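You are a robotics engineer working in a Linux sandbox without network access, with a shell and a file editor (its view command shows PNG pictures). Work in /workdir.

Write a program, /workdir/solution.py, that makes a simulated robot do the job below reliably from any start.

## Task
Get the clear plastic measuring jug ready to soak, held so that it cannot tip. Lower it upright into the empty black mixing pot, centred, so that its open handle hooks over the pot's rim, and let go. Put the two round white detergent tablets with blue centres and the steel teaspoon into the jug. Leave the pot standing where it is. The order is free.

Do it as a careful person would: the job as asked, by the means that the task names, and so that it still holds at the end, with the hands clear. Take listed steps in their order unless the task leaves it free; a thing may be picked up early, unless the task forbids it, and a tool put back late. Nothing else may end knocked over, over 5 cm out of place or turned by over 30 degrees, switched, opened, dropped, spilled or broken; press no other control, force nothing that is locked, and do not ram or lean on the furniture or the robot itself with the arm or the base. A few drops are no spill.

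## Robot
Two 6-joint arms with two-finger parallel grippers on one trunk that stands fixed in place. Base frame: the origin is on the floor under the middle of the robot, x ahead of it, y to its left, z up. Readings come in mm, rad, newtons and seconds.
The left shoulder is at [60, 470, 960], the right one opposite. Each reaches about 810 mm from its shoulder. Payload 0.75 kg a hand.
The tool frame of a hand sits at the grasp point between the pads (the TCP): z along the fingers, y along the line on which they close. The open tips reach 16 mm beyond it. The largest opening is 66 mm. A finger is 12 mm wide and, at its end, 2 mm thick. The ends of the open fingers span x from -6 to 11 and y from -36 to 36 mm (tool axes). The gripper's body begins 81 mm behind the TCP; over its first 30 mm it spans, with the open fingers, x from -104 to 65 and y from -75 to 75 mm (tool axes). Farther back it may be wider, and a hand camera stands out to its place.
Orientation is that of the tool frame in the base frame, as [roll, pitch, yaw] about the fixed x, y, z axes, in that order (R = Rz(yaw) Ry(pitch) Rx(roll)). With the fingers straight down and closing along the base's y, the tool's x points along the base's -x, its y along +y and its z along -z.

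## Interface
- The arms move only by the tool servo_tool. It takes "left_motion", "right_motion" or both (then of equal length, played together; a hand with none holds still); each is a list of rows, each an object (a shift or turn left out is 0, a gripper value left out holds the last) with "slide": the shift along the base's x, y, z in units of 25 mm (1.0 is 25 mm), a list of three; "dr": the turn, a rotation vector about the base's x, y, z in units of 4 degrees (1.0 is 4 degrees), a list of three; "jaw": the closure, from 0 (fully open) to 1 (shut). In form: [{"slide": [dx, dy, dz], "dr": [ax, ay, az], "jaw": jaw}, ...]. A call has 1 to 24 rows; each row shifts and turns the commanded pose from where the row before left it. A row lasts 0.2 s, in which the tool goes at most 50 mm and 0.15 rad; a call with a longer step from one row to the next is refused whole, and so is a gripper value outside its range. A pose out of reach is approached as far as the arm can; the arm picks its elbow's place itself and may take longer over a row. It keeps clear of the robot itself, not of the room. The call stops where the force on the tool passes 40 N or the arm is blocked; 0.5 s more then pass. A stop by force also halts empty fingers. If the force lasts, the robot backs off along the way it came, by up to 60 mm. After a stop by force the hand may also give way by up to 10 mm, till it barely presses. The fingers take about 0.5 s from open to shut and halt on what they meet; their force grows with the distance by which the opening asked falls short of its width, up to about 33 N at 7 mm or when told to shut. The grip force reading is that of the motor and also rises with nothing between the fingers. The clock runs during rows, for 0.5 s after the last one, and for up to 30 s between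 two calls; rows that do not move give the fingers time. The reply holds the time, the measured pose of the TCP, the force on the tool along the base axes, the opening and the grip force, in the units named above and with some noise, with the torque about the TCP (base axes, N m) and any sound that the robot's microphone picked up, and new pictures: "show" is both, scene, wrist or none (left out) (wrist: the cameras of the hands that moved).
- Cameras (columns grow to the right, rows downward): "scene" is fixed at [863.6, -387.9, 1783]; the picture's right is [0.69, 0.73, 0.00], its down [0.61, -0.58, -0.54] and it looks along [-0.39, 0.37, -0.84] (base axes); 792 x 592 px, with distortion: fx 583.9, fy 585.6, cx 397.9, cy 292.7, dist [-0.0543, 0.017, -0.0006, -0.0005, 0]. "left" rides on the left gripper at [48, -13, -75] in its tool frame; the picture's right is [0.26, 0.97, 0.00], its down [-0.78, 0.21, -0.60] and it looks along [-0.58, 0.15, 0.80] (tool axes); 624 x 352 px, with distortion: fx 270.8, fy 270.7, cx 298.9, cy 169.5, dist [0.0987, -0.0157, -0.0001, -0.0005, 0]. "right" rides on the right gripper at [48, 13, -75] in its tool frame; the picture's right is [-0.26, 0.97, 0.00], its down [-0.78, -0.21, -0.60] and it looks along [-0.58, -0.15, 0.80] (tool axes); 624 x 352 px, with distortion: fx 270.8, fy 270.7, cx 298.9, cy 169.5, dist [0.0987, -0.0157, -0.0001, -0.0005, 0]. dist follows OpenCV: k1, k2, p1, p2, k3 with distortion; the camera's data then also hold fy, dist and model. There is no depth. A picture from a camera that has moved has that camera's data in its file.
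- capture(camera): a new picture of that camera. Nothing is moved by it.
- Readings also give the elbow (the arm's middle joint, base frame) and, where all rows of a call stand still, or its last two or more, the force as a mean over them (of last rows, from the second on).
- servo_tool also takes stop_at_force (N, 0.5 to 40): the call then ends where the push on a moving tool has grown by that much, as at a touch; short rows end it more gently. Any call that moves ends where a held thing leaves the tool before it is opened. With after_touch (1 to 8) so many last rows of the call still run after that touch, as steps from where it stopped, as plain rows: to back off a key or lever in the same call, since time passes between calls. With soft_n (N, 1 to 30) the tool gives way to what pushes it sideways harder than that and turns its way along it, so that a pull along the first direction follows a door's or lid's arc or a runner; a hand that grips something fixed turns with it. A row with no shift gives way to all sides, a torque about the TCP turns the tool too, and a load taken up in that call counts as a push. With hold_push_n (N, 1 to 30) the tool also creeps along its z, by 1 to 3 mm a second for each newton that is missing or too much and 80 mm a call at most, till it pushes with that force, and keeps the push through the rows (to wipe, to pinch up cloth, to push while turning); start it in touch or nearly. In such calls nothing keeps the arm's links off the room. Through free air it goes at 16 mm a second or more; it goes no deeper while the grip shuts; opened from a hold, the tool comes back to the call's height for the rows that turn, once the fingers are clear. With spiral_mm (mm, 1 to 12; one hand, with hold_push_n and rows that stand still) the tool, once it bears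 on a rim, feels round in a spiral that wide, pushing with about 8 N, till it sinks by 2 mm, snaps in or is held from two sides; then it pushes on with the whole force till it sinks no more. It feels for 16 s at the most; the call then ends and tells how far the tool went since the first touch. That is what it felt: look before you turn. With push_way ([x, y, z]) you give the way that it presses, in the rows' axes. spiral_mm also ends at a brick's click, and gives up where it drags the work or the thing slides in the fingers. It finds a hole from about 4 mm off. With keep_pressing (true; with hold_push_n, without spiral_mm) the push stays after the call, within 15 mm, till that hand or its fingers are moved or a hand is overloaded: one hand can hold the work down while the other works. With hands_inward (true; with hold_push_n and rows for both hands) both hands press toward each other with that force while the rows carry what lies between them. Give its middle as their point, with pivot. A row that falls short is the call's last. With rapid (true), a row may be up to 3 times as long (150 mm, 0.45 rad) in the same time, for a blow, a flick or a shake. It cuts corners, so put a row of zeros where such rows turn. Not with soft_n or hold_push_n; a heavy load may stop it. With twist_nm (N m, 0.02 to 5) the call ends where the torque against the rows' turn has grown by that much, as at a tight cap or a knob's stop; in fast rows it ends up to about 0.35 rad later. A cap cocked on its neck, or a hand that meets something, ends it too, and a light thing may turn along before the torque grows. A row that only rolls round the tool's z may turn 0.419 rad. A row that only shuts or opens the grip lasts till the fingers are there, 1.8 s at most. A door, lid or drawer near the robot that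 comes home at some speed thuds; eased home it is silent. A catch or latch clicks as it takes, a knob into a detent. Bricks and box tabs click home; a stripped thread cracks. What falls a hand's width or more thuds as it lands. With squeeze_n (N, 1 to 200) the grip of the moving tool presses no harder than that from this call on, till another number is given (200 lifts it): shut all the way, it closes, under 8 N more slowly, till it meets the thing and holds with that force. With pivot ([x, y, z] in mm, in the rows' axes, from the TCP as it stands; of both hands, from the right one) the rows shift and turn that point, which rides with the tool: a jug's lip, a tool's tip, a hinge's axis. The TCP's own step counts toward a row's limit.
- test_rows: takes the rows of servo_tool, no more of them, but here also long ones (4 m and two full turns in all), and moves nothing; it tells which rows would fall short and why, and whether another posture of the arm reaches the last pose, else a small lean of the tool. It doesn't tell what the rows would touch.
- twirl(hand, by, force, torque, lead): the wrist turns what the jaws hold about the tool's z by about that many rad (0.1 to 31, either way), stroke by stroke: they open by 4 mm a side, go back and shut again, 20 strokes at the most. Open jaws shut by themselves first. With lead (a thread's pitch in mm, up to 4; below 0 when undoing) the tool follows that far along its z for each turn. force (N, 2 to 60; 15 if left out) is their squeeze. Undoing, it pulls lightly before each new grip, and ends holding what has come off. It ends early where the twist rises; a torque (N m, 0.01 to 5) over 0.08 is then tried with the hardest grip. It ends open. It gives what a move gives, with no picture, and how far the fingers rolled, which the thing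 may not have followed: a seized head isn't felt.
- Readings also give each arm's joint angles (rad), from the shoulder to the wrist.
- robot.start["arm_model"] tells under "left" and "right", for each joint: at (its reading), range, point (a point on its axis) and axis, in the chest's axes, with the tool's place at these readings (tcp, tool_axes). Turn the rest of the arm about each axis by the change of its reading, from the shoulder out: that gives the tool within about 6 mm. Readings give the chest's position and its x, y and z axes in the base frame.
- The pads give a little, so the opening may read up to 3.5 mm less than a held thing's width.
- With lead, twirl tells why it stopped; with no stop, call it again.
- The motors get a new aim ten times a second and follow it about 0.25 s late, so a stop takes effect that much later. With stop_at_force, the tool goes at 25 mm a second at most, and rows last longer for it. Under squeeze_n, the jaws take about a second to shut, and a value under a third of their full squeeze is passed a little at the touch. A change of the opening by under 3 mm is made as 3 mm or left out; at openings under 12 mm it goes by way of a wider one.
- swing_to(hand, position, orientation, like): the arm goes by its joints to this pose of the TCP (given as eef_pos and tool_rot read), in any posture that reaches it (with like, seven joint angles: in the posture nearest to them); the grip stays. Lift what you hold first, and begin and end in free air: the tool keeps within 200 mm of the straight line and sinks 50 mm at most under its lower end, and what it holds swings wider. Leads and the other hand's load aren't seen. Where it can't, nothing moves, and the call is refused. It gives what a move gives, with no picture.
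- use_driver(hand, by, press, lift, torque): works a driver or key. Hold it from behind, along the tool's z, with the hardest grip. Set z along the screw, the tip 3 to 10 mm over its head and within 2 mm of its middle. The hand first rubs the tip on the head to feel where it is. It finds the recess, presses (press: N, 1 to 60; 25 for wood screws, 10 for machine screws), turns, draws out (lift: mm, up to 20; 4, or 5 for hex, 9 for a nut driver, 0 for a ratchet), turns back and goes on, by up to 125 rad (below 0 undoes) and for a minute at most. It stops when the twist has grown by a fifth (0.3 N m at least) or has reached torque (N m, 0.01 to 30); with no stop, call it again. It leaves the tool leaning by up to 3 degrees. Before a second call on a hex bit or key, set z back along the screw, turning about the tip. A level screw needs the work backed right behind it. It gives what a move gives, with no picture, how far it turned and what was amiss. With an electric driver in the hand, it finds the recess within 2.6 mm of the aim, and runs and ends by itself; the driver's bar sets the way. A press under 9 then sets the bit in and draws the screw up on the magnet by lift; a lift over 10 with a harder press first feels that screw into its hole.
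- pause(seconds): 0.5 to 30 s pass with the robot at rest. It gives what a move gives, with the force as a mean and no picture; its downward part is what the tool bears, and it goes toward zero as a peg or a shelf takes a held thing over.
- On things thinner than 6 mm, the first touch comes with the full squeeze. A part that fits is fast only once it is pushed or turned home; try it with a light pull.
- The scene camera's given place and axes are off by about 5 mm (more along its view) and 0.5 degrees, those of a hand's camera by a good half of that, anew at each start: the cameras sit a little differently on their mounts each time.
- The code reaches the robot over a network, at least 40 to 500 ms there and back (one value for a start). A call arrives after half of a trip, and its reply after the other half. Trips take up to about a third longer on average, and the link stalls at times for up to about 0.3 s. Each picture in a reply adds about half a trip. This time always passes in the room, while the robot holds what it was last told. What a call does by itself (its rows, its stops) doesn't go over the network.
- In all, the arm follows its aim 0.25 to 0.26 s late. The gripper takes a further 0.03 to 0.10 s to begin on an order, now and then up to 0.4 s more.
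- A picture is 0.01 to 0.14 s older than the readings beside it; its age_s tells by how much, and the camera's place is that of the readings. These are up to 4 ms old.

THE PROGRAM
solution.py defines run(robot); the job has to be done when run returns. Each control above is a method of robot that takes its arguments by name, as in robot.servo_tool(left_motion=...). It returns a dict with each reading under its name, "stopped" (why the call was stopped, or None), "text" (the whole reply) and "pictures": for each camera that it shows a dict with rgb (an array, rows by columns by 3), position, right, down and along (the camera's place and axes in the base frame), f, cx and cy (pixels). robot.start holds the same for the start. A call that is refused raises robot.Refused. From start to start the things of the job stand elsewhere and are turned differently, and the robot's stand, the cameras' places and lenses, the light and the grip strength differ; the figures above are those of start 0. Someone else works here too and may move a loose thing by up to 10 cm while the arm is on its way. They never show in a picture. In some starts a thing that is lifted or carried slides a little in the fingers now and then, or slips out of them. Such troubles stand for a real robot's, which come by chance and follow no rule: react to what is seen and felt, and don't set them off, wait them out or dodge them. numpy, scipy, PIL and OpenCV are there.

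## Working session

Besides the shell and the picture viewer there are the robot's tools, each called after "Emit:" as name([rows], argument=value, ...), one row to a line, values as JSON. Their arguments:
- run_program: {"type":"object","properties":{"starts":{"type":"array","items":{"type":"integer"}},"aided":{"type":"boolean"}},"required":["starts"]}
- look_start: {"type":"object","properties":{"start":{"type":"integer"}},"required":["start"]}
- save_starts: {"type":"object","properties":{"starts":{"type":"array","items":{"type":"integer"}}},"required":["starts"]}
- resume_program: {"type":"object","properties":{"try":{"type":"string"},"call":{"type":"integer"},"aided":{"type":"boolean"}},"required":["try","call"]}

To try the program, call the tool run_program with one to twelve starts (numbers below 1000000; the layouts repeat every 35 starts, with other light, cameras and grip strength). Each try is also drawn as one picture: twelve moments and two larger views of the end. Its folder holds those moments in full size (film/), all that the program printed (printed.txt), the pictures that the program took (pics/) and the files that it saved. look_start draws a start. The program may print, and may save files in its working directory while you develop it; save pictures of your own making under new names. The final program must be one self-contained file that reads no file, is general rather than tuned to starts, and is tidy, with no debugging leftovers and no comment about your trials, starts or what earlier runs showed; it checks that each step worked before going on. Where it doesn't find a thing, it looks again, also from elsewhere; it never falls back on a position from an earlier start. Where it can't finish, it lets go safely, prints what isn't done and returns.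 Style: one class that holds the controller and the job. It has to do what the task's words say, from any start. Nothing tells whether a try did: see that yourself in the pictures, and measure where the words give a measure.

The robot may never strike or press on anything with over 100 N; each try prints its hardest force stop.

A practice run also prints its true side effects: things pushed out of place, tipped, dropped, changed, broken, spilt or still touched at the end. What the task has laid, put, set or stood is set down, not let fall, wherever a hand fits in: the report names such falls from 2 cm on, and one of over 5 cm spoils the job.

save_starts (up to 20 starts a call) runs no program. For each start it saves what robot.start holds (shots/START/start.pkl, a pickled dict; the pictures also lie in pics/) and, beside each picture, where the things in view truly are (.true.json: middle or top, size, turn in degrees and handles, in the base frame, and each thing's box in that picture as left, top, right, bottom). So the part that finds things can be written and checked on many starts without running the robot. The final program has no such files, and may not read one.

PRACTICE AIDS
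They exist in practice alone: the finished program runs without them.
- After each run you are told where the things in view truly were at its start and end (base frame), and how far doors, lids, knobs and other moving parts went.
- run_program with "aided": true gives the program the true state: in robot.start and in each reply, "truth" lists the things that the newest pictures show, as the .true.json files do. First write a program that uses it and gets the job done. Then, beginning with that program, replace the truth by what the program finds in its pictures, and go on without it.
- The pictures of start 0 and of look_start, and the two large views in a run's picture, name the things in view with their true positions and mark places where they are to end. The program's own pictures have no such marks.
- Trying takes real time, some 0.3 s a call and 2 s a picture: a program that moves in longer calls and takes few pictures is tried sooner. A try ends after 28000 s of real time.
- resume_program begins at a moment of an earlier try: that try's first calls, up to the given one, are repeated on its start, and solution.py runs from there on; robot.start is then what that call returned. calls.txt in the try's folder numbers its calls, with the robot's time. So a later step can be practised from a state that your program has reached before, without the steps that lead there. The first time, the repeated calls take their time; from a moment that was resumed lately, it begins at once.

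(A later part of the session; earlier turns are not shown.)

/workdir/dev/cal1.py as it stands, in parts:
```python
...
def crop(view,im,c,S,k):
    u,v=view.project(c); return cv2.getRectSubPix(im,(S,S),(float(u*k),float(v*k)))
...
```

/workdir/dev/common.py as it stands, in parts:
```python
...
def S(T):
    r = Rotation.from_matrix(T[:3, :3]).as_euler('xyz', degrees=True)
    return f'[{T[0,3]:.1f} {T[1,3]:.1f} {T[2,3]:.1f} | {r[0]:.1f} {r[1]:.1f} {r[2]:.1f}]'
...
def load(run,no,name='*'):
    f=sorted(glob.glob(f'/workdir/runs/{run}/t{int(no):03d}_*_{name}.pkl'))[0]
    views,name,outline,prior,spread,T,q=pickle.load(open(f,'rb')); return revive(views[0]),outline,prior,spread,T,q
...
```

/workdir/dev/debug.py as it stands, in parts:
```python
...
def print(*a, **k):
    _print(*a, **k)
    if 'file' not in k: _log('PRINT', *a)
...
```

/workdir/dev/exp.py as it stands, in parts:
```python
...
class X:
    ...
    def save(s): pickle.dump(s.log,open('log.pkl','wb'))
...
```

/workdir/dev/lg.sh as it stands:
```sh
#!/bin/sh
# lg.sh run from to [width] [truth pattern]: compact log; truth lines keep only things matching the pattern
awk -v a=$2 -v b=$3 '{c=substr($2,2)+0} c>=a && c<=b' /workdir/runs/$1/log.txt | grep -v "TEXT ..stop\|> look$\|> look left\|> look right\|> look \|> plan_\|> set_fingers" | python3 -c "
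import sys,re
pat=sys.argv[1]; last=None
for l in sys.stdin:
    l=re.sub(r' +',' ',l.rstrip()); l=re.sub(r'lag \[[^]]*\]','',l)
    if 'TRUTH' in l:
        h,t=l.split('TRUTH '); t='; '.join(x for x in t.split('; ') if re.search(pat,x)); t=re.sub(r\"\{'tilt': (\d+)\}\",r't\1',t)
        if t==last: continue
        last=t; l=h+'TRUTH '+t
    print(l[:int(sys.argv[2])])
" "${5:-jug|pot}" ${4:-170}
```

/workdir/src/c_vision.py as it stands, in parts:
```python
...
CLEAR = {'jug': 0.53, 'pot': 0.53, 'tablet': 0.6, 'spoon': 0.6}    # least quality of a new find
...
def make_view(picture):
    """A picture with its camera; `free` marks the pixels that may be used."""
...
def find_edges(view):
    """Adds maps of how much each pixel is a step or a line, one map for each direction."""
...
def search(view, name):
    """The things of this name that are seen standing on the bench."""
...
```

Emit:
run_program(starts=[66,62,70,71,72,73,74,75,76,77,78,79], aided=true)

```text
start 66: the program ran to its end; ended at 259 s after 143 calls; force stops 0; side effects: none; picture: runs/021_start66/film.png
truly, at the start (base frame, mm): measuring jug middle [458.0, 231.0, 932.0], turned 78.0 degrees; mixing pot middle [405.0, -9.0, 927.0], turned -54.0 degrees; detergent tablet middle [608.0, -57.0, 868.0], turned 45.0 degrees; detergent tablet middle [542.0, -76.0, 868.0], turned 2.0 degrees; teaspoon middle [575.0, -211.0, 867.0], turned 23.0 degrees; vice handle middle [497.0, -507.0, 777.0], turned to 0.0 degrees (shut 0.0, open 4900.0); vice jaw middle [582.0, -422.0, 813.0], slid to -2.0 (shut -2.0, open 55.0)
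truly, at the end (base frame, mm): measuring jug middle [411.0, 9.0, 952.0], turned 76.0 degrees; mixing pot middle [407.0, -9.0, 927.0], turned -53.0 degrees; detergent tablet middle [426.0, -24.0, 892.0], turned -82.0 degrees; detergent tablet middle [383.0, -20.0, 892.0], turned 134.0 degrees; teaspoon middle [419.0, 5.0, 935.0], turned 150.0 degrees; vice handle middle [497.0, -507.0, 777.0], turned to 0.0 degrees (shut 0.0, open 4900.0)
truly, parts that move: vice handle turns from 0 (shut) to 4900 (open) degrees: 0 at the start, 0 to 0 on the way, 0 at the end; vice jaw slides from -2 (shut) to 55 (open) mm: -2 at the start, -2 to -2 on the way, -2 at the end; front right carcass screw slides from -1 (shut) to 23 (open) mm: 0 at the start, 0 to 0 on the way, 0 at the end; back right carcass screw slides from -1 (shut) to 23 (open) mm: 0 at the start, 0 to 0 on the way, 0 at the end; sealant gun rod slides from -1 (shut) to 70 (open) mm: -0 at the start, -0 to -0 on the way, -0 at the end
Done: the jug stands in the pot, with both tablets and the teaspoon in it.

start 62: the program ran to its end; ended at 277 s after 158 calls; force stops 0; side effects: none; picture: runs/021_start62/film.png
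truly, at the start (base frame, mm): measuring jug middle [589.0, 48.0, 932.0], turned -142.0 degrees; mixing pot middle [377.0, -86.0, 927.0], turned 51.0 degrees; detergent tablet middle [643.0, -163.0, 868.0], turned 45.0 degrees; detergent tablet middle [540.0, -109.0, 868.0], turned -68.0 degrees; teaspoon middle [592.0, -274.0, 867.0], turned 139.0 degrees
truly, at the end (base frame, mm): measuring jug middle [361.0, -78.0, 952.0], turned 156.0 degrees; mixing pot middle [377.0, -85.0, 927.0], turned 52.0 degrees; detergent tablet middle [367.0, -96.0, 901.0], turned 96.0 degrees; teaspoon middle [375.0, -82.0, 934.0], turned 90.0 degrees
truly, parts that move: front right carcass screw slides from -1 (shut) to 23 (open) mm: 0 at the start, 0 to 0 on the way, 0 at the end; back right carcass screw slides from -1 (shut) to 23 (open) mm: 0 at the start, 0 to 0 on the way, 0 at the end; front left carcass screw slides from -1 (shut) to 23 (open) mm: 0 at the start, 0 to 0 on the way, 0 at the end; vice jaw slides from -2 (shut) to 55 (open) mm: -2 at the start, -2 to -2 on the way, -2 at the end; sealant gun rod slides from -1 (shut) to 70 (open) mm: -0 at the start, -0 to -0 on the way, -0 at the end; vice handle turns from 0 (shut) to 4900 (open) degrees: 0 at the start, 0 to 0 on the way, 0 at the end
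Trouble: the jug is not where it was
Done: the jug stands in the pot, with both tablets and the teaspoon in it.

start 70: the program ran to its end; ended at 250 s after 143 calls; force stops 0; side effects: none; picture: runs/021_start70/film.png
truly, at the start (base frame, mm): measuring jug middle [549.0, 142.0, 932.0], turned -129.0 degrees; mixing pot middle [358.0, 16.0, 927.0], turned 127.0 degrees; detergent tablet middle [643.0, -92.0, 868.0], turned 45.0 degrees; detergent tablet middle [519.0, -119.0, 868.0], turned -168.0 degrees; teaspoon middle [635.0, -246.0, 867.0], turned 149.0 degrees
truly, at the end (base frame, mm): measuring jug middle [347.0, 3.0, 953.0], turned -133.0 degrees; mixing pot middle [359.0, 16.0, 927.0], turned 126.0 degrees; detergent tablet middle [335.0, 3.0, 892.0], turned 131.0 degrees; teaspoon middle [360.0, 16.0, 935.0], turned 88.0 degrees
truly, parts that move: front right carcass screw slides from -1 (shut) to 23 (open) mm: 0 at the start, 0 to 0 on the way, 0 at the end; back right carcass screw slides from -1 (shut) to 23 (open) mm: 0 at the start, 0 to 0 on the way, 0 at the end; vice jaw slides from -2 (shut) to 55 (open) mm: -2 at the start, -2 to -2 on the way, -2 at the end; vice handle turns from 0 (shut) to 4900 (open) degrees: 0 at the start, 0 to 0 on the way, 0 at the end; sealant gun rod slides from -1 (shut) to 70 (open) mm: -0 at the start, -0 to -0 on the way, -0 at the end
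Done: the jug stands in the pot, with both tablets and the teaspoon in it.

start 71: the program ran to its end; ended at 388 s after 215 calls; force stops 0; side effects: none; picture: runs/021_start71/film.png
truly, at the start (base frame, mm): measuring jug middle [525.0, 88.0, 932.0], turned 136.0 degrees; mixing pot middle [351.0, -61.0, 927.0], turned 6.0 degrees; detergent tablet middle [643.0, -233.0, 868.0], turned 45.0 degrees; detergent tablet middle [575.0, -206.0, 868.0], turned -127.0 degrees; teaspoon middle [721.0, -269.0, 867.0], turned 63.0 degrees
truly, at the end (base frame, mm): measuring jug middle [340.0, -50.0, 952.0], turned 132.0 degrees; mixing pot middle [353.0, -62.0, 927.0], turned 5.0 degrees; detergent tablet middle [366.0, -76.0, 893.0], turned 44.0 degrees; teaspoon middle [352.0, -60.0, 936.0], turned -147.0 degrees
truly, parts that move: front right carcass screw slides from -1 (shut) to 23 (open) mm: 0 at the start, 0 to 0 on the way, 0 at the end; back right carcass screw slides from -1 (shut) to 23 (open) mm: 0 at the start, 0 to 0 on the way, 0 at the end; vice jaw slides from -2 (shut) to 55 (open) mm: -2 at the start, -2 to -2 on the way, -2 at the end; sealant gun rod slides from -1 (shut) to 70 (open) mm: -0 at the start, -0 to -0 on the way, -0 at the end; vice handle turns from 0 (shut) to 4900 (open) degrees: 0 at the start, 0 to 0 on the way, 0 at the end
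Trouble: stopped in row 5 (right hand): the held thing left the tool; the commanded pose is now the measured one
Trouble: stopped in row 11 (right hand): the held thing left the tool; the commanded pose is now the measured one
Done: the jug stands in the pot, with both tablets and the teaspoon in it.

start 72: the program ran to its end; ended at 274 s after 138 calls; force stops 0; side effects: none; picture: runs/021_start72/film.png
truly, at the start (base frame, mm): measuring jug middle [496.0, 189.0, 932.0], turned 20.0 degrees; mixing pot middle [341.0, 35.0, 927.0], turned -67.0 degrees; detergent tablet middle [608.0, -57.0, 868.0], turned 45.0 degrees; detergent tablet middle [433.0, -118.0, 868.0], turned 59.0 degrees; teaspoon middle [515.0, -11.0, 867.0], turned -117.0 degrees; vice handle middle [497.0, -507.0, 777.0], turned to 0.0 degrees (shut 0.0, open 4900.0); vice jaw middle [582.0, -422.0, 813.0], slid to -2.0 (shut -2.0, open 55.0)
truly, at the end (base frame, mm): measuring jug middle [357.0, 45.0, 952.0], turned 39.0 degrees; mixing pot middle [343.0, 34.0, 927.0], turned -66.0 degrees; detergent tablet middle [356.0, 60.0, 900.0], turned 75.0 degrees; teaspoon middle [353.0, 33.0, 935.0], turned 58.0 degrees; vice handle middle [497.0, -507.0, 777.0], turned to 0.0 degrees (shut 0.0, open 4900.0)
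truly, parts that move: vice handle turns from 0 (shut) to 4900 (open) degrees: 0 at the start, 0 to 0 on the way, 0 at the end; vice jaw slides from -2 (shut) to 55 (open) mm: -2 at the start, -2 to -2 on the way, -2 at the end; front right carcass screw slides from -1 (shut) to 23 (open) mm: 0 at the start, 0 to 0 on the way, 0 at the end; back right carcass screw slides from -1 (shut) to 23 (open) mm: 0 at the start, 0 to 0 on the way, 0 at the end; sealant gun rod slides from -1 (shut) to 70 (open) mm: -0 at the start, -0 to -0 on the way, -0 at the end
Done: the jug stands in the pot, with both tablets and the teaspoon in it.

start 73: the program ran to its end; ended at 391 s after 192 calls; force stops 0; side effects: none; picture: runs/021_start73/film.png
truly, at the start (base frame, mm): measuring jug middle [573.0, 109.0, 932.0], turned 126.0 degrees; mixing pot middle [371.0, 6.0, 927.0], turned -73.0 degrees; detergent tablet middle [643.0, -92.0, 868.0], turned 45.0 degrees; detergent tablet middle [537.0, -183.0, 868.0], turned -122.0 degrees; teaspoon middle [721.0, -241.0, 867.0], turned -29.0 degrees
truly, at the end (base frame, mm): measuring jug middle [362.0, 22.0, 961.0], turned 125.0 degrees; mixing pot middle [371.0, 6.0, 927.0], turned -72.0 degrees; detergent tablet middle [349.0, 22.0, 900.0], turned -7.0 degrees; teaspoon middle [359.0, 14.0, 957.0], turned -90.0 degrees
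truly, parts that move: front right carcass screw slides from -1 (shut) to 23 (open) mm: 0 at the start, 0 to 0 on the way, 0 at the end; back right carcass screw slides from -1 (shut) to 23 (open) mm: 0 at the start, 0 to 0 on the way, 0 at the end; vice jaw slides from -2 (shut) to 55 (open) mm: -2 at the start, -2 to -2 on the way, -2 at the end; vice handle turns from 0 (shut) to 4900 (open) degrees: 0 at the start, 0 to 0 on the way, 0 at the end; sealant gun rod slides from -1 (shut) to 70 (open) mm: -0 at the start, -0 to -0 on the way, -0 at the end
Trouble: stopped in row 6 (right hand): the held thing left the tool; the commanded pose is now the measured one
Done: the jug stands in the pot, with both tablets and the teaspoon in it.

start 74: the program ran to its end; ended at 267 s after 155 calls; force stops 0; side effects: none; picture: runs/021_start74/film.png
truly, at the start (base frame, mm): measuring jug middle [584.0, 136.0, 932.0], turned 130.0 degrees; mixing pot middle [404.0, 38.0, 927.0], turned 75.0 degrees; detergent tablet middle [643.0, -92.0, 868.0], turned 45.0 degrees; detergent tablet middle [569.0, -74.0, 868.0], turned -48.0 degrees; teaspoon middle [570.0, -195.0, 867.0], turned 125.0 degrees
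truly, at the end (base frame, mm): measuring jug middle [394.0, 52.0, 952.0], turned 127.0 degrees; mixing pot middle [406.0, 39.0, 927.0], turned 75.0 degrees; detergent tablet middle [419.0, 24.0, 892.0], turned 63.0 degrees; teaspoon middle [396.0, 42.0, 935.0], turned 94.0 degrees
truly, parts that move: front right carcass screw slides from -1 (shut) to 23 (open) mm: 0 at the start, 0 to 0 on the way, 0 at the end; back right carcass screw slides from -1 (shut) to 23 (open) mm: 0 at the start, 0 to 0 on the way, 0 at the end; vice jaw slides from -2 (shut) to 55 (open) mm: -2 at the start, -2 to -2 on the way, -2 at the end; sealant gun rod slides from -1 (shut) to 70 (open) mm: -0 at the start, -0 to -0 on the way, -0 at the end; vice handle turns from 0 (shut) to 4900 (open) degrees: 0 at the start, 0 to 0 on the way, 0 at the end
Done: the jug stands in the pot, with both tablets and the teaspoon in it.

start 75: the program ran to its end; ended at 284 s after 142 calls; force stops 0; side effects: none; picture: runs/021_start75/film.png
truly, at the start (base frame, mm): measuring jug middle [524.0, 85.0, 932.0], turned 51.0 degrees; mixing pot middle [416.0, -116.0, 927.0], turned 49.0 degrees; detergent tablet middle [643.0, -163.0, 868.0], turned 45.0 degrees; detergent tablet middle [514.0, -238.0, 868.0], turned 103.0 degrees; teaspoon middle [731.0, -242.0, 867.0], turned -90.0 degrees
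truly, at the end (base frame, mm): measuring jug middle [427.0, -103.0, 952.0], turned 47.0 degrees; mixing pot middle [415.0, -116.0, 927.0], turned 48.0 degrees; detergent tablet middle [406.0, -100.0, 892.0], turned 29.0 degrees; teaspoon middle [421.0, -115.0, 933.0], turned 4.0 degrees
truly, parts that move: front right carcass screw slides from -1 (shut) to 23 (open) mm: 0 at the start, 0 to 0 on the way, 0 at the end; back right carcass screw slides from -1 (shut) to 23 (open) mm: 0 at the start, 0 to 0 on the way, 0 at the end; vice jaw slides from -2 (shut) to 55 (open) mm: -2 at the start, -2 to -2 on the way, -2 at the end; vice handle turns from 0 (shut) to 4900 (open) degrees: 0 at the start, 0 to 0 on the way, 0 at the end; sealant gun rod slides from -1 (shut) to 70 (open) mm: -0 at the start, -0 to -0 on the way, -0 at the end; sealant gun trigger slides from 0 (shut) to 20 (open) mm: -0 at the start, -0 to -0 on the way, -0 at the end
Done: the jug stands in the pot, with both tablets and the teaspoon in it.

start 76: the program ran to its end; ended at 410 s after 218 calls; force stops 0; side effects: none; picture: runs/021_start76/film.png
truly, at the start (base frame, mm): measuring jug middle [526.0, 196.0, 932.0], turned 85.0 degrees; mixing pot middle [369.0, 61.0, 927.0], turned -125.0 degrees; detergent tablet middle [643.0, -92.0, 868.0], turned 45.0 degrees; detergent tablet middle [546.0, -137.0, 868.0], turned -58.0 degrees; teaspoon middle [674.0, -267.0, 867.0], turned -43.0 degrees
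truly, at the end (base frame, mm): measuring jug middle [373.0, 79.0, 952.0], turned 82.0 degrees; mixing pot middle [370.0, 61.0, 927.0], turned -124.0 degrees; detergent tablet middle [366.0, 89.0, 891.0], turned 89.0 degrees; teaspoon middle [364.0, 70.0, 937.0], turned -110.0 degrees
truly, parts that move: front right carcass screw slides from -1 (shut) to 23 (open) mm: 0 at the start, 0 to 0 on the way, 0 at the end; vice jaw slides from -2 (shut) to 55 (open) mm: -2 at the start, -2 to -2 on the way, -2 at the end; vice handle turns from 0 (shut) to 4900 (open) degrees: 0 at the start, 0 to 0 on the way, 0 at the end; back right carcass screw slides from -1 (shut) to 23 (open) mm: 0 at the start, 0 to 0 on the way, 0 at the end; sealant gun rod slides from -1 (shut) to 70 (open) mm: -0 at the start, -0 to -0 on the way, -0 at the end
Trouble: the tablet is not where it was
Trouble: the pot is not where it was
Done: the jug stands in the pot, with both tablets and the teaspoon in it.

start 77: the program ran to its end; ended at 309 s after 163 calls; force stops 0; side effects: none; picture: runs/021_start77/film.png
truly, at the start (base frame, mm): measuring jug middle [501.0, 196.0, 932.0], turned 71.0 degrees; mixing pot middle [417.0, -42.0, 927.0], turned -127.0 degrees; detergent tablet middle [643.0, -92.0, 868.0], turned 45.0 degrees; detergent tablet middle [531.0, -153.0, 868.0], turned 127.0 degrees; teaspoon middle [713.0, -238.0, 867.0], turned -148.0 degrees
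truly, at the end (base frame, mm): measuring jug middle [428.0, -28.0, 963.0], turned 63.0 degrees; mixing pot middle [418.0, -44.0, 927.0], turned -127.0 degrees; teaspoon middle [426.0, -46.0, 946.0], turned 27.0 degrees
truly, parts that move: front right carcass screw slides from -1 (shut) to 23 (open) mm: 0 at the start, 0 to 0 on the way, 0 at the end; vice jaw slides from -2 (shut) to 55 (open) mm: -2 at the start, -2 to -2 on the way, -2 at the end; vice handle turns from 0 (shut) to 4900 (open) degrees: 0 at the start, 0 to 0 on the way, 0 at the end; back right carcass screw slides from -1 (shut) to 23 (open) mm: 0 at the start, 0 to 0 on the way, 0 at the end; sealant gun rod slides from -1 (shut) to 70 (open) mm: -0 at the start, -0 to -0 on the way, -0 at the end
Trouble: the tablet is not where it was
Done: the jug stands in the pot, with both tablets and the teaspoon in it.

start 78: the program ran to its end; ended at 267 s after 154 calls; force stops 0; side effects: none; picture: runs/021_start78/film.png
truly, at the start (base frame, mm): measuring jug middle [508.0, 188.0, 932.0], turned 94.0 degrees; mixing pot middle [408.0, -42.0, 927.0], turned -127.0 degrees; detergent tablet middle [643.0, -92.0, 868.0], turned 45.0 degrees; detergent tablet middle [547.0, -233.0, 868.0], turned 0.0 degrees; teaspoon middle [719.0, -205.0, 867.0], turned 117.0 degrees
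truly, at the end (base frame, mm): measuring jug middle [414.0, -20.0, 957.0], turned 85.0 degrees; mixing pot middle [412.0, -38.0, 927.0], turned -126.0 degrees; detergent tablet middle [404.0, -59.0, 897.0], turned -47.0 degrees; detergent tablet middle [417.0, -21.0, 897.0], turned -85.0 degrees; teaspoon middle [422.0, -33.0, 942.0], turned 86.0 degrees
truly, parts that move: front right carcass screw slides from -1 (shut) to 23 (open) mm: 0 at the start, 0 to 0 on the way, 0 at the end; vice jaw slides from -2 (shut) to 55 (open) mm: -2 at the start, -2 to -2 on the way, -2 at the end; back right carcass screw slides from -1 (shut) to 23 (open) mm: 0 at the start, 0 to 0 on the way, 0 at the end; vice handle turns from 0 (shut) to 4900 (open) degrees: 0 at the start, 0 to 0 on the way, 0 at the end; sealant gun rod slides from -1 (shut) to 70 (open) mm: -0 at the start, -0 to -0 on the way, -0 at the end; sealant gun trigger slides from 0 (shut) to 20 (open) mm: -0 at the start, -0 to -0 on the way, -0 at the end
Done: the jug stands in the pot, with both tablets and the teaspoon in it.

start 79: the program ran to its end; ended at 299 s after 150 calls; force stops 0; side effects: none; picture: runs/021_start79/film.png
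truly, at the start (base frame, mm): measuring jug middle [570.0, 145.0, 932.0], turned 179.0 degrees; mixing pot middle [393.0, -16.0, 927.0], turned -21.0 degrees; detergent tablet middle [643.0, -92.0, 868.0], turned 45.0 degrees; detergent tablet middle [540.0, -75.0, 868.0], turned -156.0 degrees; teaspoon middle [578.0, -216.0, 867.0], turned -125.0 degrees
truly, at the end (base frame, mm): measuring jug middle [376.0, -12.0, 952.0], turned 163.0 degrees; mixing pot middle [395.0, -15.0, 927.0], turned -19.0 degrees; detergent tablet middle [376.0, 11.0, 903.0], turned 0.0 degrees; teaspoon middle [394.0, -12.0, 934.0], turned 1.0 degrees
truly, parts that move: front right carcass screw slides from -1 (shut) to 23 (open) mm: 0 at the start, 0 to 0 on the way, 0 at the end; back right carcass screw slides from -1 (shut) to 23 (open) mm: 0 at the start, 0 to 0 on the way, 0 at the end; vice jaw slides from -2 (shut) to 55 (open) mm: -2 at the start, -2 to -2 on the way, -2 at the end; vice handle turns from 0 (shut) to 4900 (open) degrees: 0 at the start, 0 to 0 on the way, 0 at the end; sealant gun rod slides from -1 (shut) to 70 (open) mm: -0 at the start, -0 to -0 on the way, -0 at the end
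Done: the jug stands in the pot, with both tablets and the teaspoon in it.
```

```bash
cd /workdir; python3 dev/sum.py 021; grep -n "PRINT" runs/021_start76/log.txt runs/021_start71/log.txt runs/021_start73/log.txt | cut -c1-150
```

```text
62 c7 [seat_jug] the jug is not where it was; w5.1; c64 held h32 t0.3/30,1; c68 free h23 t0.4/20,1 END t1
66 w5.4; c54 held h23 t0.6/22,0; c58 free h22 t0.8/22,0 END t1
70 w2.5; c55 held h23 t1.5/22,1; c59 free h23 t1.9/22,1 END t2
71 w5.1; c61 held h26 t1.3/24,2; c65 free h27 t1.3/24,2; c104 [tablet] (right hand): the held thing left the tool; c137 [put_in_jug] (right hand): the held thing left the tool END t3
72 w2.8; c46 held h25 t1.4/22,1; c50 free h24 t1.9/22,1 END t2
73 w4.0; c47 held h32 t2.1/30,3; c52 free h33 t1.4/30,1; c135 [put_in_jug] (right hand): the held thing left the tool END t2
74 w2.6; c52 held h22 t0.5/20,0; c56 free h22 t0.7/20,1 END t1
75 w4.2; c47 held h22 t1.0/20,1; c51 free h22 t1.0/20,1 END t2
76 w3.5; c48 held h22 t1.1/20,1; c52 free h22 t1.6/20,2; c75 [tablet] the tablet is not where it was; c108 [put_in_jug] the pot is not where it was END t2
77 w7.0; c61 held h32 t1.6/32,1; c65 free h32 t1.9/32,1; c99 [tablet] the tablet is not where it was END t1
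78 w5.6; c52 POT[4, 3]; c53 held h28 t1.0/26,1; c57 free h27 t1.5/26,1 END t2
79 w3.1; c55 held h23 t0.9/22,1; c59 free h23 t0.8/22,1 END t2
runs/021_start76/log.txt:215: 131.6 c75  PRINT Trouble: the tablet is not where it was
runs/021_start76/log.txt:313: 203.7 c108 PRINT Trouble: the pot is not where it was
runs/021_start76/log.txt:548: 409.6 c218 PRINT Done: the jug stands in the pot, with both tablets and the teaspoon in it.
runs/021_start71/log.txt:266: 183.4 c104 PRINT Trouble: stopped in row 5 (right hand): the held thing left the tool; the commanded pose is now the mea
runs/021_start71/log.txt:331: 246.8 c137 PRINT Trouble: stopped in row 11 (right hand): the held thing left the tool; the commanded pose is now the me
runs/021_start71/log.txt:495: 387.7 c215 PRINT Done: the jug stands in the pot, with both tablets and the teaspoon in it.
runs/021_start73/log.txt:342: 284.8 c135 PRINT Trouble: stopped in row 6 (right hand): the held thing left the tool; the commanded pose is now the mea
runs/021_start73/log.txt:445: 389.7 c192 PRINT Done: the jug stands in the pot, with both tablets and the teaspoon in it.
```

```bash
cd /workdir; sh dev/lg.sh 021_start76 96 135 170 "tablet|pot" | head -70; ls runs/021_start76/d10*.jpg
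```

```text
 181.8 c96 TRUTH pot [370. 60. 927.] yaw -124.0 t0; tablet [643. -92. 868.] yaw 45.0 t0; tablet [ 460. -116. 868.] yaw -54.0 t0
 181.8 c96 track tablet d096 q=0.84 [459.1 -116.6 867.9 | 0.3 0.1 0.0] moved [16.9 22.4 -2.7] [0.3 0.1 0. ]
 181.8 c96 > close_in right tablet [2.1 1.7 22.2 | -180.0 3.0 -140.0] 60 26
 181.8 c96 > travel right [458.9 -117.3 950.0 | 179.8 3.1 -140.0]
 186.0 c97 at [-0.3 -0.5 -3.2] [0.3 0.5 0.4]  F [-15.5 -14.2 -4.4] w 66.1
 186.0 c98 track tablet d098 q=0.83 [457.2 -112.7 865.5 | 0.6 -0.1 0.0] moved [-2. 4. -2.4] [ 0.3 -0.1 -0. ]
 186.0 c98 > glide right [458.1 -112.3 913.7 | 179.6 3.4 -140.0] 12 2.5
 188.6 c99 at [-0.3 -0.3 -1.5] [-0.3 0.1 -0.1]  F [-1.1 -1.7 2.2] w 66.1
 188.6 c100 track tablet d100 q=0.83 [457.3 -113.4 864.6 | 0.7 -0.1 -0.0] moved [ 0.2 -0.7 -0.9] [ 0.1 -0. -0. ]
 190.6 c101 width 66.1 grip 0.2
 190.6 c101 > glide right [459.4 -111.9 886.8 | 179.5 3.5 -140.0] 6 2.5
 192.8 c102 at [-1.2 1.2 -0.3] [ 0.4 -0. -0. ]  F [2.1 4.1 5.6] w 66.1
 192.8 c102 > grip right tablet [2.1 1.7 22.2 | -180.0 3.0 -140.0]
 194.7 c103 width 38.5 grip 16.7
 194.7 c103 > rise right 35
 196.5 c104 > put_in_jug right
 196.5 c104 > look_at_load right
 196.5 c105 TRUTH pot [370. 60. 927.] yaw -124.0 t0; tablet [643. -92. 868.] yaw 45.0 t0; tablet [ 457. -115. 898.] yaw -53.0 t1
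 196.5 c105 track tablet d105 q=0.82 [453.9 -112.8 893.0 | 1.2 1.0 -0.0] moved [0.2 0.5 1.3] [ 0.7 -0.1 -0. ]
 196.5 c105 > travel right [368.6 68.3 1091.7 | -180.0 42.0 -119.5]
 203.7 c106 at [1.6 0.2 4. ] [ 0.1 -0.6 -0.2]  F [2.6 3.1 6.3] w 38.5
 203.7 c106 > look_at_load right
 203.7 c107 TRUTH pot [370. 60. 927.] yaw -124.0 t0; tablet [643. -92. 868.] yaw 45.0 t0; tablet [ 377. 76. 1078.] yaw -32.0 t39
 203.7 c107 track tablet d107 q=0.74 [375.5 78.7 1078.0 | 28.8 -28.7 13.5] moved [-0.3 0.1 -0. ] [0.4 0.9 0.8]
 203.7 c107 track o146 d107 q=0.53 [360.6 72.2 864.5 | 2.8 1.8 0.1] moved [ 2.1 3.9 -2.2] [ 0.4 -0.1 0. ]
 203.7 c108 TRUTH pot [370. 60. 927.] yaw -124.0 t0; tablet [643. -92. 868.] yaw 45.0 t0; tablet [ 377. 76. 1077.] yaw -32.0 t38
 203.7 c108 track pot d108 q=0.31 [360.7 81.0 860.6 | -0.0 -0.0 -0.0] moved [-6.7 0.5 5. ] [-0. -0. 0.]
 203.7 c108 track pot d108 q=0.58 [360.4 56.5 866.3 | 0.0 0.0 -0.0] moved [ -7.1 -24. 10.7] [ 0. 0. -0.]
 203.7 c108 PRINT Trouble: the pot is not where it was
 203.7 c108 > make_safe
 203.7 c108 > put_back right
 203.7 c108 > rise right 20.0
 208.1 c109 > travel right [457.8 -111.1 918.4 | 179.1 3.6 -140.1]
 213.5 c110 at [-0.4 0. -1. ] [ 0.3 0.1 -0.5]  F [-0.2 2.1 4.9] w 38.5
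 213.5 c110 > glide right [457.8 -111.1 898.4 | 179.1 3.6 -140.1] 8 4
 215.2 c111 at [0.8 0. 0.2] [ 0.2 0.1 -0.1]  F [2.7 3.3 4.7] w 38.5
 215.2 c111 > feel_down right [457.8 -111.1 884.4 | 179.1 3.6 -140.1] 10 -2 4
 225.6 c122 at [0.4 1.4 0.2] [ 0.5 -0.4 -0.1]  F [-7.1 -4.9 2.9] w 38.5
 225.6 c122 > let_go right
 226.8 c123 width 46.5 grip 0.0
 226.8 c123 > rise right 70
 229.1 c124 > travel right [300.0 -470.1 1159.8 | 180.0 0.0 180.0]
 233.1 c125 at [-7.2 -0.3 10. ] [-0.3 -1.6 0. ]  F [7.5 1.3 3.9] w 46.5
 233.1 c125 > survey {}
 233.1 c126 TRUTH pot [370. 60. 927.] yaw -124.0 t0; tablet [643. -92. 868.] yaw 45.0 t0; tablet [ 459. -113. 868.] yaw -53.0 t0
 233.1 c126 track o106 d126 q=0.65 [359.5 59.1 884.2 | -1.3 0.2 82.0] moved [0.1 0.1 0.4] [0.1 0.3 1.3]
 233.1 c126 pot [356.2 55.6 861.6 | 0.0 0.0 0.0]
 233.1 c126 jug [359.4 59.0 883.8 | -1.6 0.2 80.8]
 233.1 c126 tablet [631.3 -96.3 860.3 | 0.0 0.0 -0.0]
 233.1 c126 tablet [445.9 -117.8 860.1 | 0.0 0.0 -0.0]
 233.1 c126 spoon [660.5 -272.3 859.9 | 0.0 0.0 -42.3]
 233.1 c126 seat [3.2 3.4 22.3 | -1.6 0.2 80.8]
 233.1 c126 > look_into_jug right
 233.1 c126 > go_and_look right 200 [292.8 -470.4 1169.8 | -179.7 1.6 -180.0]
 240.8 c127 width 66.1 grip 0.1
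 240.8 c127 > travel right [337.5 38.3 1137.8 | 157.2 -33.8 112.9]
 245.2 c128 at [ 2.8 4.7 -9.3] [-1.9 0.5 -0.6]  F [-10.8 -18.1 -10. ] w 66.1
 245.2 c129 track o146 d129 q=0.74 [357.6 70.0 865.4 | 2.3 1.8 0.0] moved [ 1.4 14.4 3.8] [ 2.3 1.8 -0. ]
 245.2 c129 > pick_up right tablet [1.4 2.4 22.2 | -180.0 3.0 -120.0]
 245.2 c129 > size_up right tablet [1.4 2.4 22.2 | -180.0 3.0 -120.0]
 245.2 c129 > go_and_look right 220 [453.0 -106.4 885.9 | -180.0 3.0 -120.0]
 247.3 c130 width 66.1 grip 0.0
 247.3 c130 > travel right [414.0 -143.9 993.9 | -176.0 -6.9 -107.5]
 254.3 c132 at [-2.5 -0.9 -3.2] [1.3 0.5 0.9]  F [1.9 2.9 6.2] w 66.1
 254.3 c133 track tablet d133 q=0.84 [457.4 -110.9 866.7 | 0.6 -0.1 -0.0] moved [ 5.8 -2.2 3. ] [ 0.6 -0.1 0. ]
 254.3 c133 > close_in right tablet [0.7 2.0 22.3 | 180.0 6.0 -110.0] 60 26
 254.3 c133 > travel right [455.8 -115.7 948.6 | 179.9 6.6 -110.0]
 258.4 c134 at [-0.8 -1.5 -2.5] [0.1 0.2 0.2]  F [-15.5 -12.3 -2.4] w 66.1
 258.4 c135 track tablet d135 q=0.84 [456.8 -110.7 866.7 | 1.0 -0.2 -0.0] moved [-0.6 0.2 0. ] [ 0.4 -0.1 -0. ]
 258.4 c135 > glide right [456.4 -112.1 914.8 | 179.9 7.0 -110.0] 12 2.5
runs/021_start76/d100.jpg
runs/021_start76/d105.jpg
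runs/021_start76/d107.jpg
runs/021_start76/d108.jpg
```

```bash
cd /workdir; sh dev/lg.sh 021_start76 75 95 170 "tablet|pot" | head -60
```

```text
 131.6 c75 TRUTH pot [370. 60. 927.] yaw -124.0 t0; tablet [643. -92. 868.] yaw 45.0 t0; tablet [ 494. -124. 868.] yaw -57.0 t0
 131.6 c75 track tablet d075 q=0.17 [532.6 -144.2 863.5 | 0.1 0.2 0.0] moved [-9.6 -5.6 -4.8] [-0.1 -0.1 -0. ]
 131.6 c75 track tablet d075 q=0.17 [524.5 -152.4 871.7 | 0.1 0.1 0.0] moved [-17.7 -13.8 3.4] [-0.1 -0.2 0. ]
 131.6 c75 PRINT Trouble: the tablet is not where it was
 131.6 c75 > make_safe
 131.6 c75 > rise right 70
 134.8 c76 > travel right [300.0 -470.1 1159.8 | 180.0 0.0 180.0]
 138.6 c77 at [-2.7 1.8 11.1] [ 0.3 -1.7 0.5]  F [11.2 0.8 8.2] w 66.1
 138.6 c77 > survey {}
 138.6 c78 TRUTH pot [370. 60. 927.] yaw -124.0 t0; tablet [643. -92. 868.] yaw 45.0 t0; tablet [ 460. -116. 868.] yaw -54.0 t0
 138.6 c78 > go_and_look left 400 [300.0 469.9 1159.8 | 180.0 0.0 180.0]
 141.6 c79 width 66.1 grip 0.0
 141.6 c79 > travel left [420.1 262.3 1116.1 | -166.1 7.9 147.5]
 144.2 c80 at [ 0.6 2.1 -3.5] [-0.2 0.3 0.2]  F [-14.5 7.2 -7.6] w 66.1
 144.2 c81 > travel left [300.0 469.9 1159.8 | 180.0 0.0 180.0]
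 148.0 c82 at [-0.9 0.3 3.4] [ 0.4 -0.4 -0.2]  F [11.2 -1.2 9. ] w 66.1
 148.0 c82 > go_and_look right 400 [300.0 -470.1 1159.8 | 180.0 0.0 180.0]
 149.2 c83 width 66.1 grip 0.0
 149.2 c83 > travel right [421.1 -261.0 1112.6 | 166.1 7.9 -147.5]
 151.9 c84 at [-0.3 -2.9 -4.3] [ 0.2 0.4 -0.5]  F [-14.4 -6.6 -8.1] w 66.1
 151.9 c85 > travel right [300.0 -470.1 1159.8 | 180.0 0.0 180.0]
 155.8 c86 at [-0.1 -0.3 5.9] [-0.1 -0.4 -0.1]  F [10.7 2.1 9.2] w 66.1
 155.8 c86 > go_and_look left 400 [300.0 469.9 1159.8 | 180.0 0.0 180.0]
 157.1 c87 width 66.1 grip 0.1
 157.1 c87 > travel left [343.9 186.8 1129.8 | -156.0 0.0 144.9]
 160.0 c88 at [ 2.9 -0.6 -3.5] [-0. 0.3 0.7]  F [-14.2 9.6 -8.4] w 66.1
 160.0 c89 track o106 d089 q=0.57 [373.7 79.6 880.4 | -1.4 0.0 83.2] moved [ 3.1 -4.3 2.5] [0.2 0.2 2.4]
 160.0 c89 tablet [631.0 -96.5 859.9 | 0.0 0.0 -0.0]
 160.0 c89 tablet [446.6 -121.2 859.7 | 0.0 0.0 -0.0]
 160.0 c89 spoon [660.5 -272.3 859.9 | 0.0 0.0 -42.4]
 160.0 c89 pot [367.4 80.5 855.6 | 0.0 0.0 -0.0]
 160.0 c89 jug [370.6 83.9 877.8 | -1.6 0.2 80.8]
 160.0 c89 seat [3.2 3.4 22.3 | -1.6 0.2 80.8]
 160.0 c89 > travel left [300.0 469.9 1159.8 | 180.0 0.0 180.0]
 169.0 c90 at [-0.9 1. 3.4] [-0. -0.4 -0.4]  F [10.9 -2.3 8.1] w 66.1
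 169.0 c90 > look_into_jug right
 169.0 c90 > go_and_look right 200 [297.8 -471.4 1165.1 | -179.8 0.2 179.7]
 170.1 c91 width 66.1 grip 0.0
 170.1 c91 > travel right [355.4 44.2 1127.1 | 151.0 -40.1 131.9]
 174.5 c92 at [ 0.5 1.2 -9.5] [-1.8 0.3 -0.4]  F [-12. -15.4 -7.3] w 66.1
 174.5 c93 track o146 d093 q=0.70 [358.5 68.3 866.7 | 2.4 1.9 0.0] moved [ -8.9 -12.2 11.1] [ 2.4 1.9 -0. ]
 174.5 c93 > pick_up right tablet [2.1 1.7 22.2 | -180.0 3.0 -140.0]
 174.5 c93 > size_up right tablet [2.1 1.7 22.2 | -180.0 3.0 -140.0]
 174.5 c93 > go_and_look right 220 [444.3 -137.3 892.8 | 180.0 3.0 -140.0]
 176.5 c94 width 66.1 grip 0.2
 176.5 c94 > travel right [402.0 -170.4 1001.0 | 173.1 -4.0 -138.9]
 181.8 c95 at [-2.7 2.6 -1.8] [1.1 0. 0.6]  F [1. 2.3 6.7] w 66.1
```

```bash
cd /workdir; ls runs/021_start76/pics | sed -n 1,200p | grep scene.png | tr '\n' ' '; cat > dev/tpot.py <<'E'
exec(open('/workdir/dev/common.py').read())
from PIL import Image
def pic(f):
    j=json.load(open(f[:-4]+'.json')) if os.path.exists(f[:-4]+'.json') else json.load(open(os.path.dirname(f)+'/000_scene.json'))
    j['rgb']=np.array(Image.open(f).convert('RGB')); return j
import os
for f in sys.argv[1:]:
    v=find_edges(make_view(pic(f)))
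    CLEAR['pot']=0.3
    print(f,[(S(t.pose),round(t.quality,2)) for t in search(v,'pot')])
E

```

```text
000_scene.png 001_scene.png 021_scene.png 025_scene.png 029_scene.png 032_scene.png 035_scene.png 040_scene.png 055_scene.png 060_scene.png 065_scene.png 095_scene.png 131_scene.png 151_scene.png 242_scene.png 252_scene.png 
```

```bash
cd /workdir; OMP_NUM_THREADS=1 python3 dev/tpot.py runs/021_start76/pics/{001,065,095,151,242,252}_scene.png; python3 - <<'E'
from PIL import Image
ims=[Image.open(f'/workdir/runs/021_start76/pics/{n}_scene.png').crop((250,100,550,350)).resize((750,625),Image.LANCZOS) for n in ('065','095')]
o=Image.new('RGB',(1500,625)); [o.paste(im,(750*i,0)) for i,im in enumerate(ims)]; o.save('/tmp/t.png')
E
```

```text
runs/021_start76/pics/001_scene.png [('[355.5 56.1 862.3 | 0.0 0.0 0.0]', np.float64(0.67)), ('[503.8 162.9 859.2 | 0.0 0.0 -0.0]', np.float64(0.3))]
runs/021_start76/pics/065_scene.png [('[356.3 55.6 861.8 | 0.0 0.0 0.0]', np.float64(0.53)), ('[307.1 59.5 858.6 | 0.0 0.0 -0.0]', np.float64(0.36)), ('[347.0 80.2 860.9 | 0.0 0.0 -0.0]', np.float64(0.32)), ('[255.5 40.9 859.6 | 0.0 0.0 0.0]', np.float64(0.32))]
runs/021_start76/pics/095_scene.png [('[356.3 55.6 861.6 | 0.0 0.0 0.0]', np.float64(0.53)), ('[306.8 59.3 859.2 | 0.0 0.0 0.0]', np.float64(0.34))]
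runs/021_start76/pics/151_scene.png [('[356.2 55.6 861.6 | 0.0 0.0 0.0]', np.float64(0.53)), ('[306.1 59.4 859.2 | 0.0 0.0 0.0]', np.float64(0.36)), ('[291.4 -110.4 860.4 | 0.0 0.0 0.0]', np.float64(0.31))]
runs/021_start76/pics/242_scene.png [('[356.6 56.3 862.4 | 0.0 0.0 0.0]', np.float64(0.53)), ('[307.2 60.5 859.1 | 0.0 0.0 -0.0]', np.float64(0.37)), ('[349.6 80.1 861.8 | 0.0 0.0 -0.0]', np.float64(0.34)), ('[256.0 41.5 859.8 | 0.0 0.0 0.0]', np.float64(0.33))]
runs/021_start76/pics/252_scene.png [('[356.5 56.4 862.3 | 0.0 0.0 0.0]', np.float64(0.53)), ('[308.6 61.3 859.3 | 0.0 0.0 -0.0]', np.float64(0.36)), ('[256.0 42.4 860.4 | 0.0 0.0 0.0]', np.float64(0.32))]
```

View /tmp/t.png

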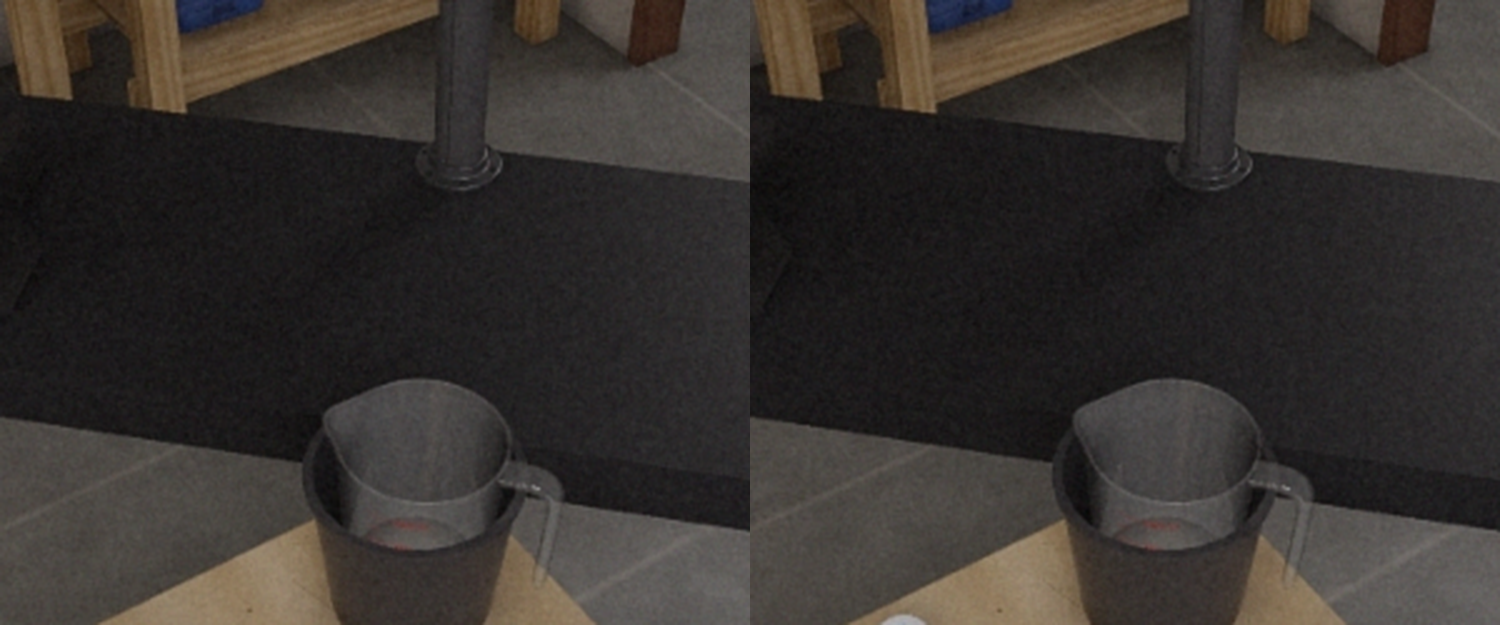

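```bash
cd /workdir; for d in runs/0{19,20,21}_*; do ls $d/pics/*_scene.png | tail -1; done > /tmp/l.txt; split -n l/2 /tmp/l.txt /tmp/lp; for p in /tmp/lpaa /tmp/lpab; do (OMP_NUM_THREADS=1 python3 dev/tpot.py $(cat $p) | sed -E "s/runs.([0-9_a-z]*).pics[^ ]* /\1 /; s/\('\[[^]]*\]', np.float64\(([0-9.]*)\)\)/\1/g" > $p.out &) ; done; sleep 45; cat /tmp/lpaa.out /tmp/lpab.out | paste - - - | cut -c1-160
```

```text
019_start38 [0.61, 0.38, 0.34]	019_start41 [0.57, 0.37, 0.34, 0.31]	019_start42 [0.59, 0.39, 0.36, 0.33]
019_start44 [0.67, 0.33, 0.31]	019_start45 [0.68, 0.39, 0.37, 0.31]	019_start48 [0.56, 0.43, 0.37, 0.37]
019_start49 [0.66, 0.36]	019_start50 [0.68, 0.41, 0.36, 0.31]	019_start51 [0.63, 0.4, 0.31]
019_start52 [0.64, 0.34]	019_start53 [0.67, 0.37, 0.33, 0.32]	019_start54 [0.68, 0.35, 0.34, 0.32]
020_start47 [0.65]	020_start56 [0.6, 0.42, 0.35, 0.34]	020_start58 [0.69, 0.31]
020_start59 [0.62, 0.43, 0.39, 0.35]	020_start60 [0.65, 0.35]	020_start61 [0.65, 0.43, 0.37, 0.36]
020_start62 [0.66, 0.33]	020_start63 [0.67, 0.33, 0.3]	020_start64 [0.62, 0.42, 0.31]
020_start66 [0.68, 0.37, 0.34, 0.34]	020_start67 [0.66, 0.38, 0.37, 0.33]	020_start69 [0.69]
021_start62 [0.67, 0.33]	021_start66 [0.65, 0.37, 0.34, 0.32]	021_start70 [0.66]
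021_start71 [0.65, 0.42]	021_start72 [0.63]	021_start73 [0.7, 0.37, 0.36, 0.33]
021_start74 [0.66, 0.4, 0.33, 0.31]	021_start75 [0.72, 0.34, 0.31]	021_start76 [0.53, 0.36, 0.32]
021_start77 [0.66, 0.37, 0.34, 0.34]	021_start78 [0.68, 0.39, 0.38, 0.32]	021_start79 [0.66, 0.38, 0.36, 0.36]
```

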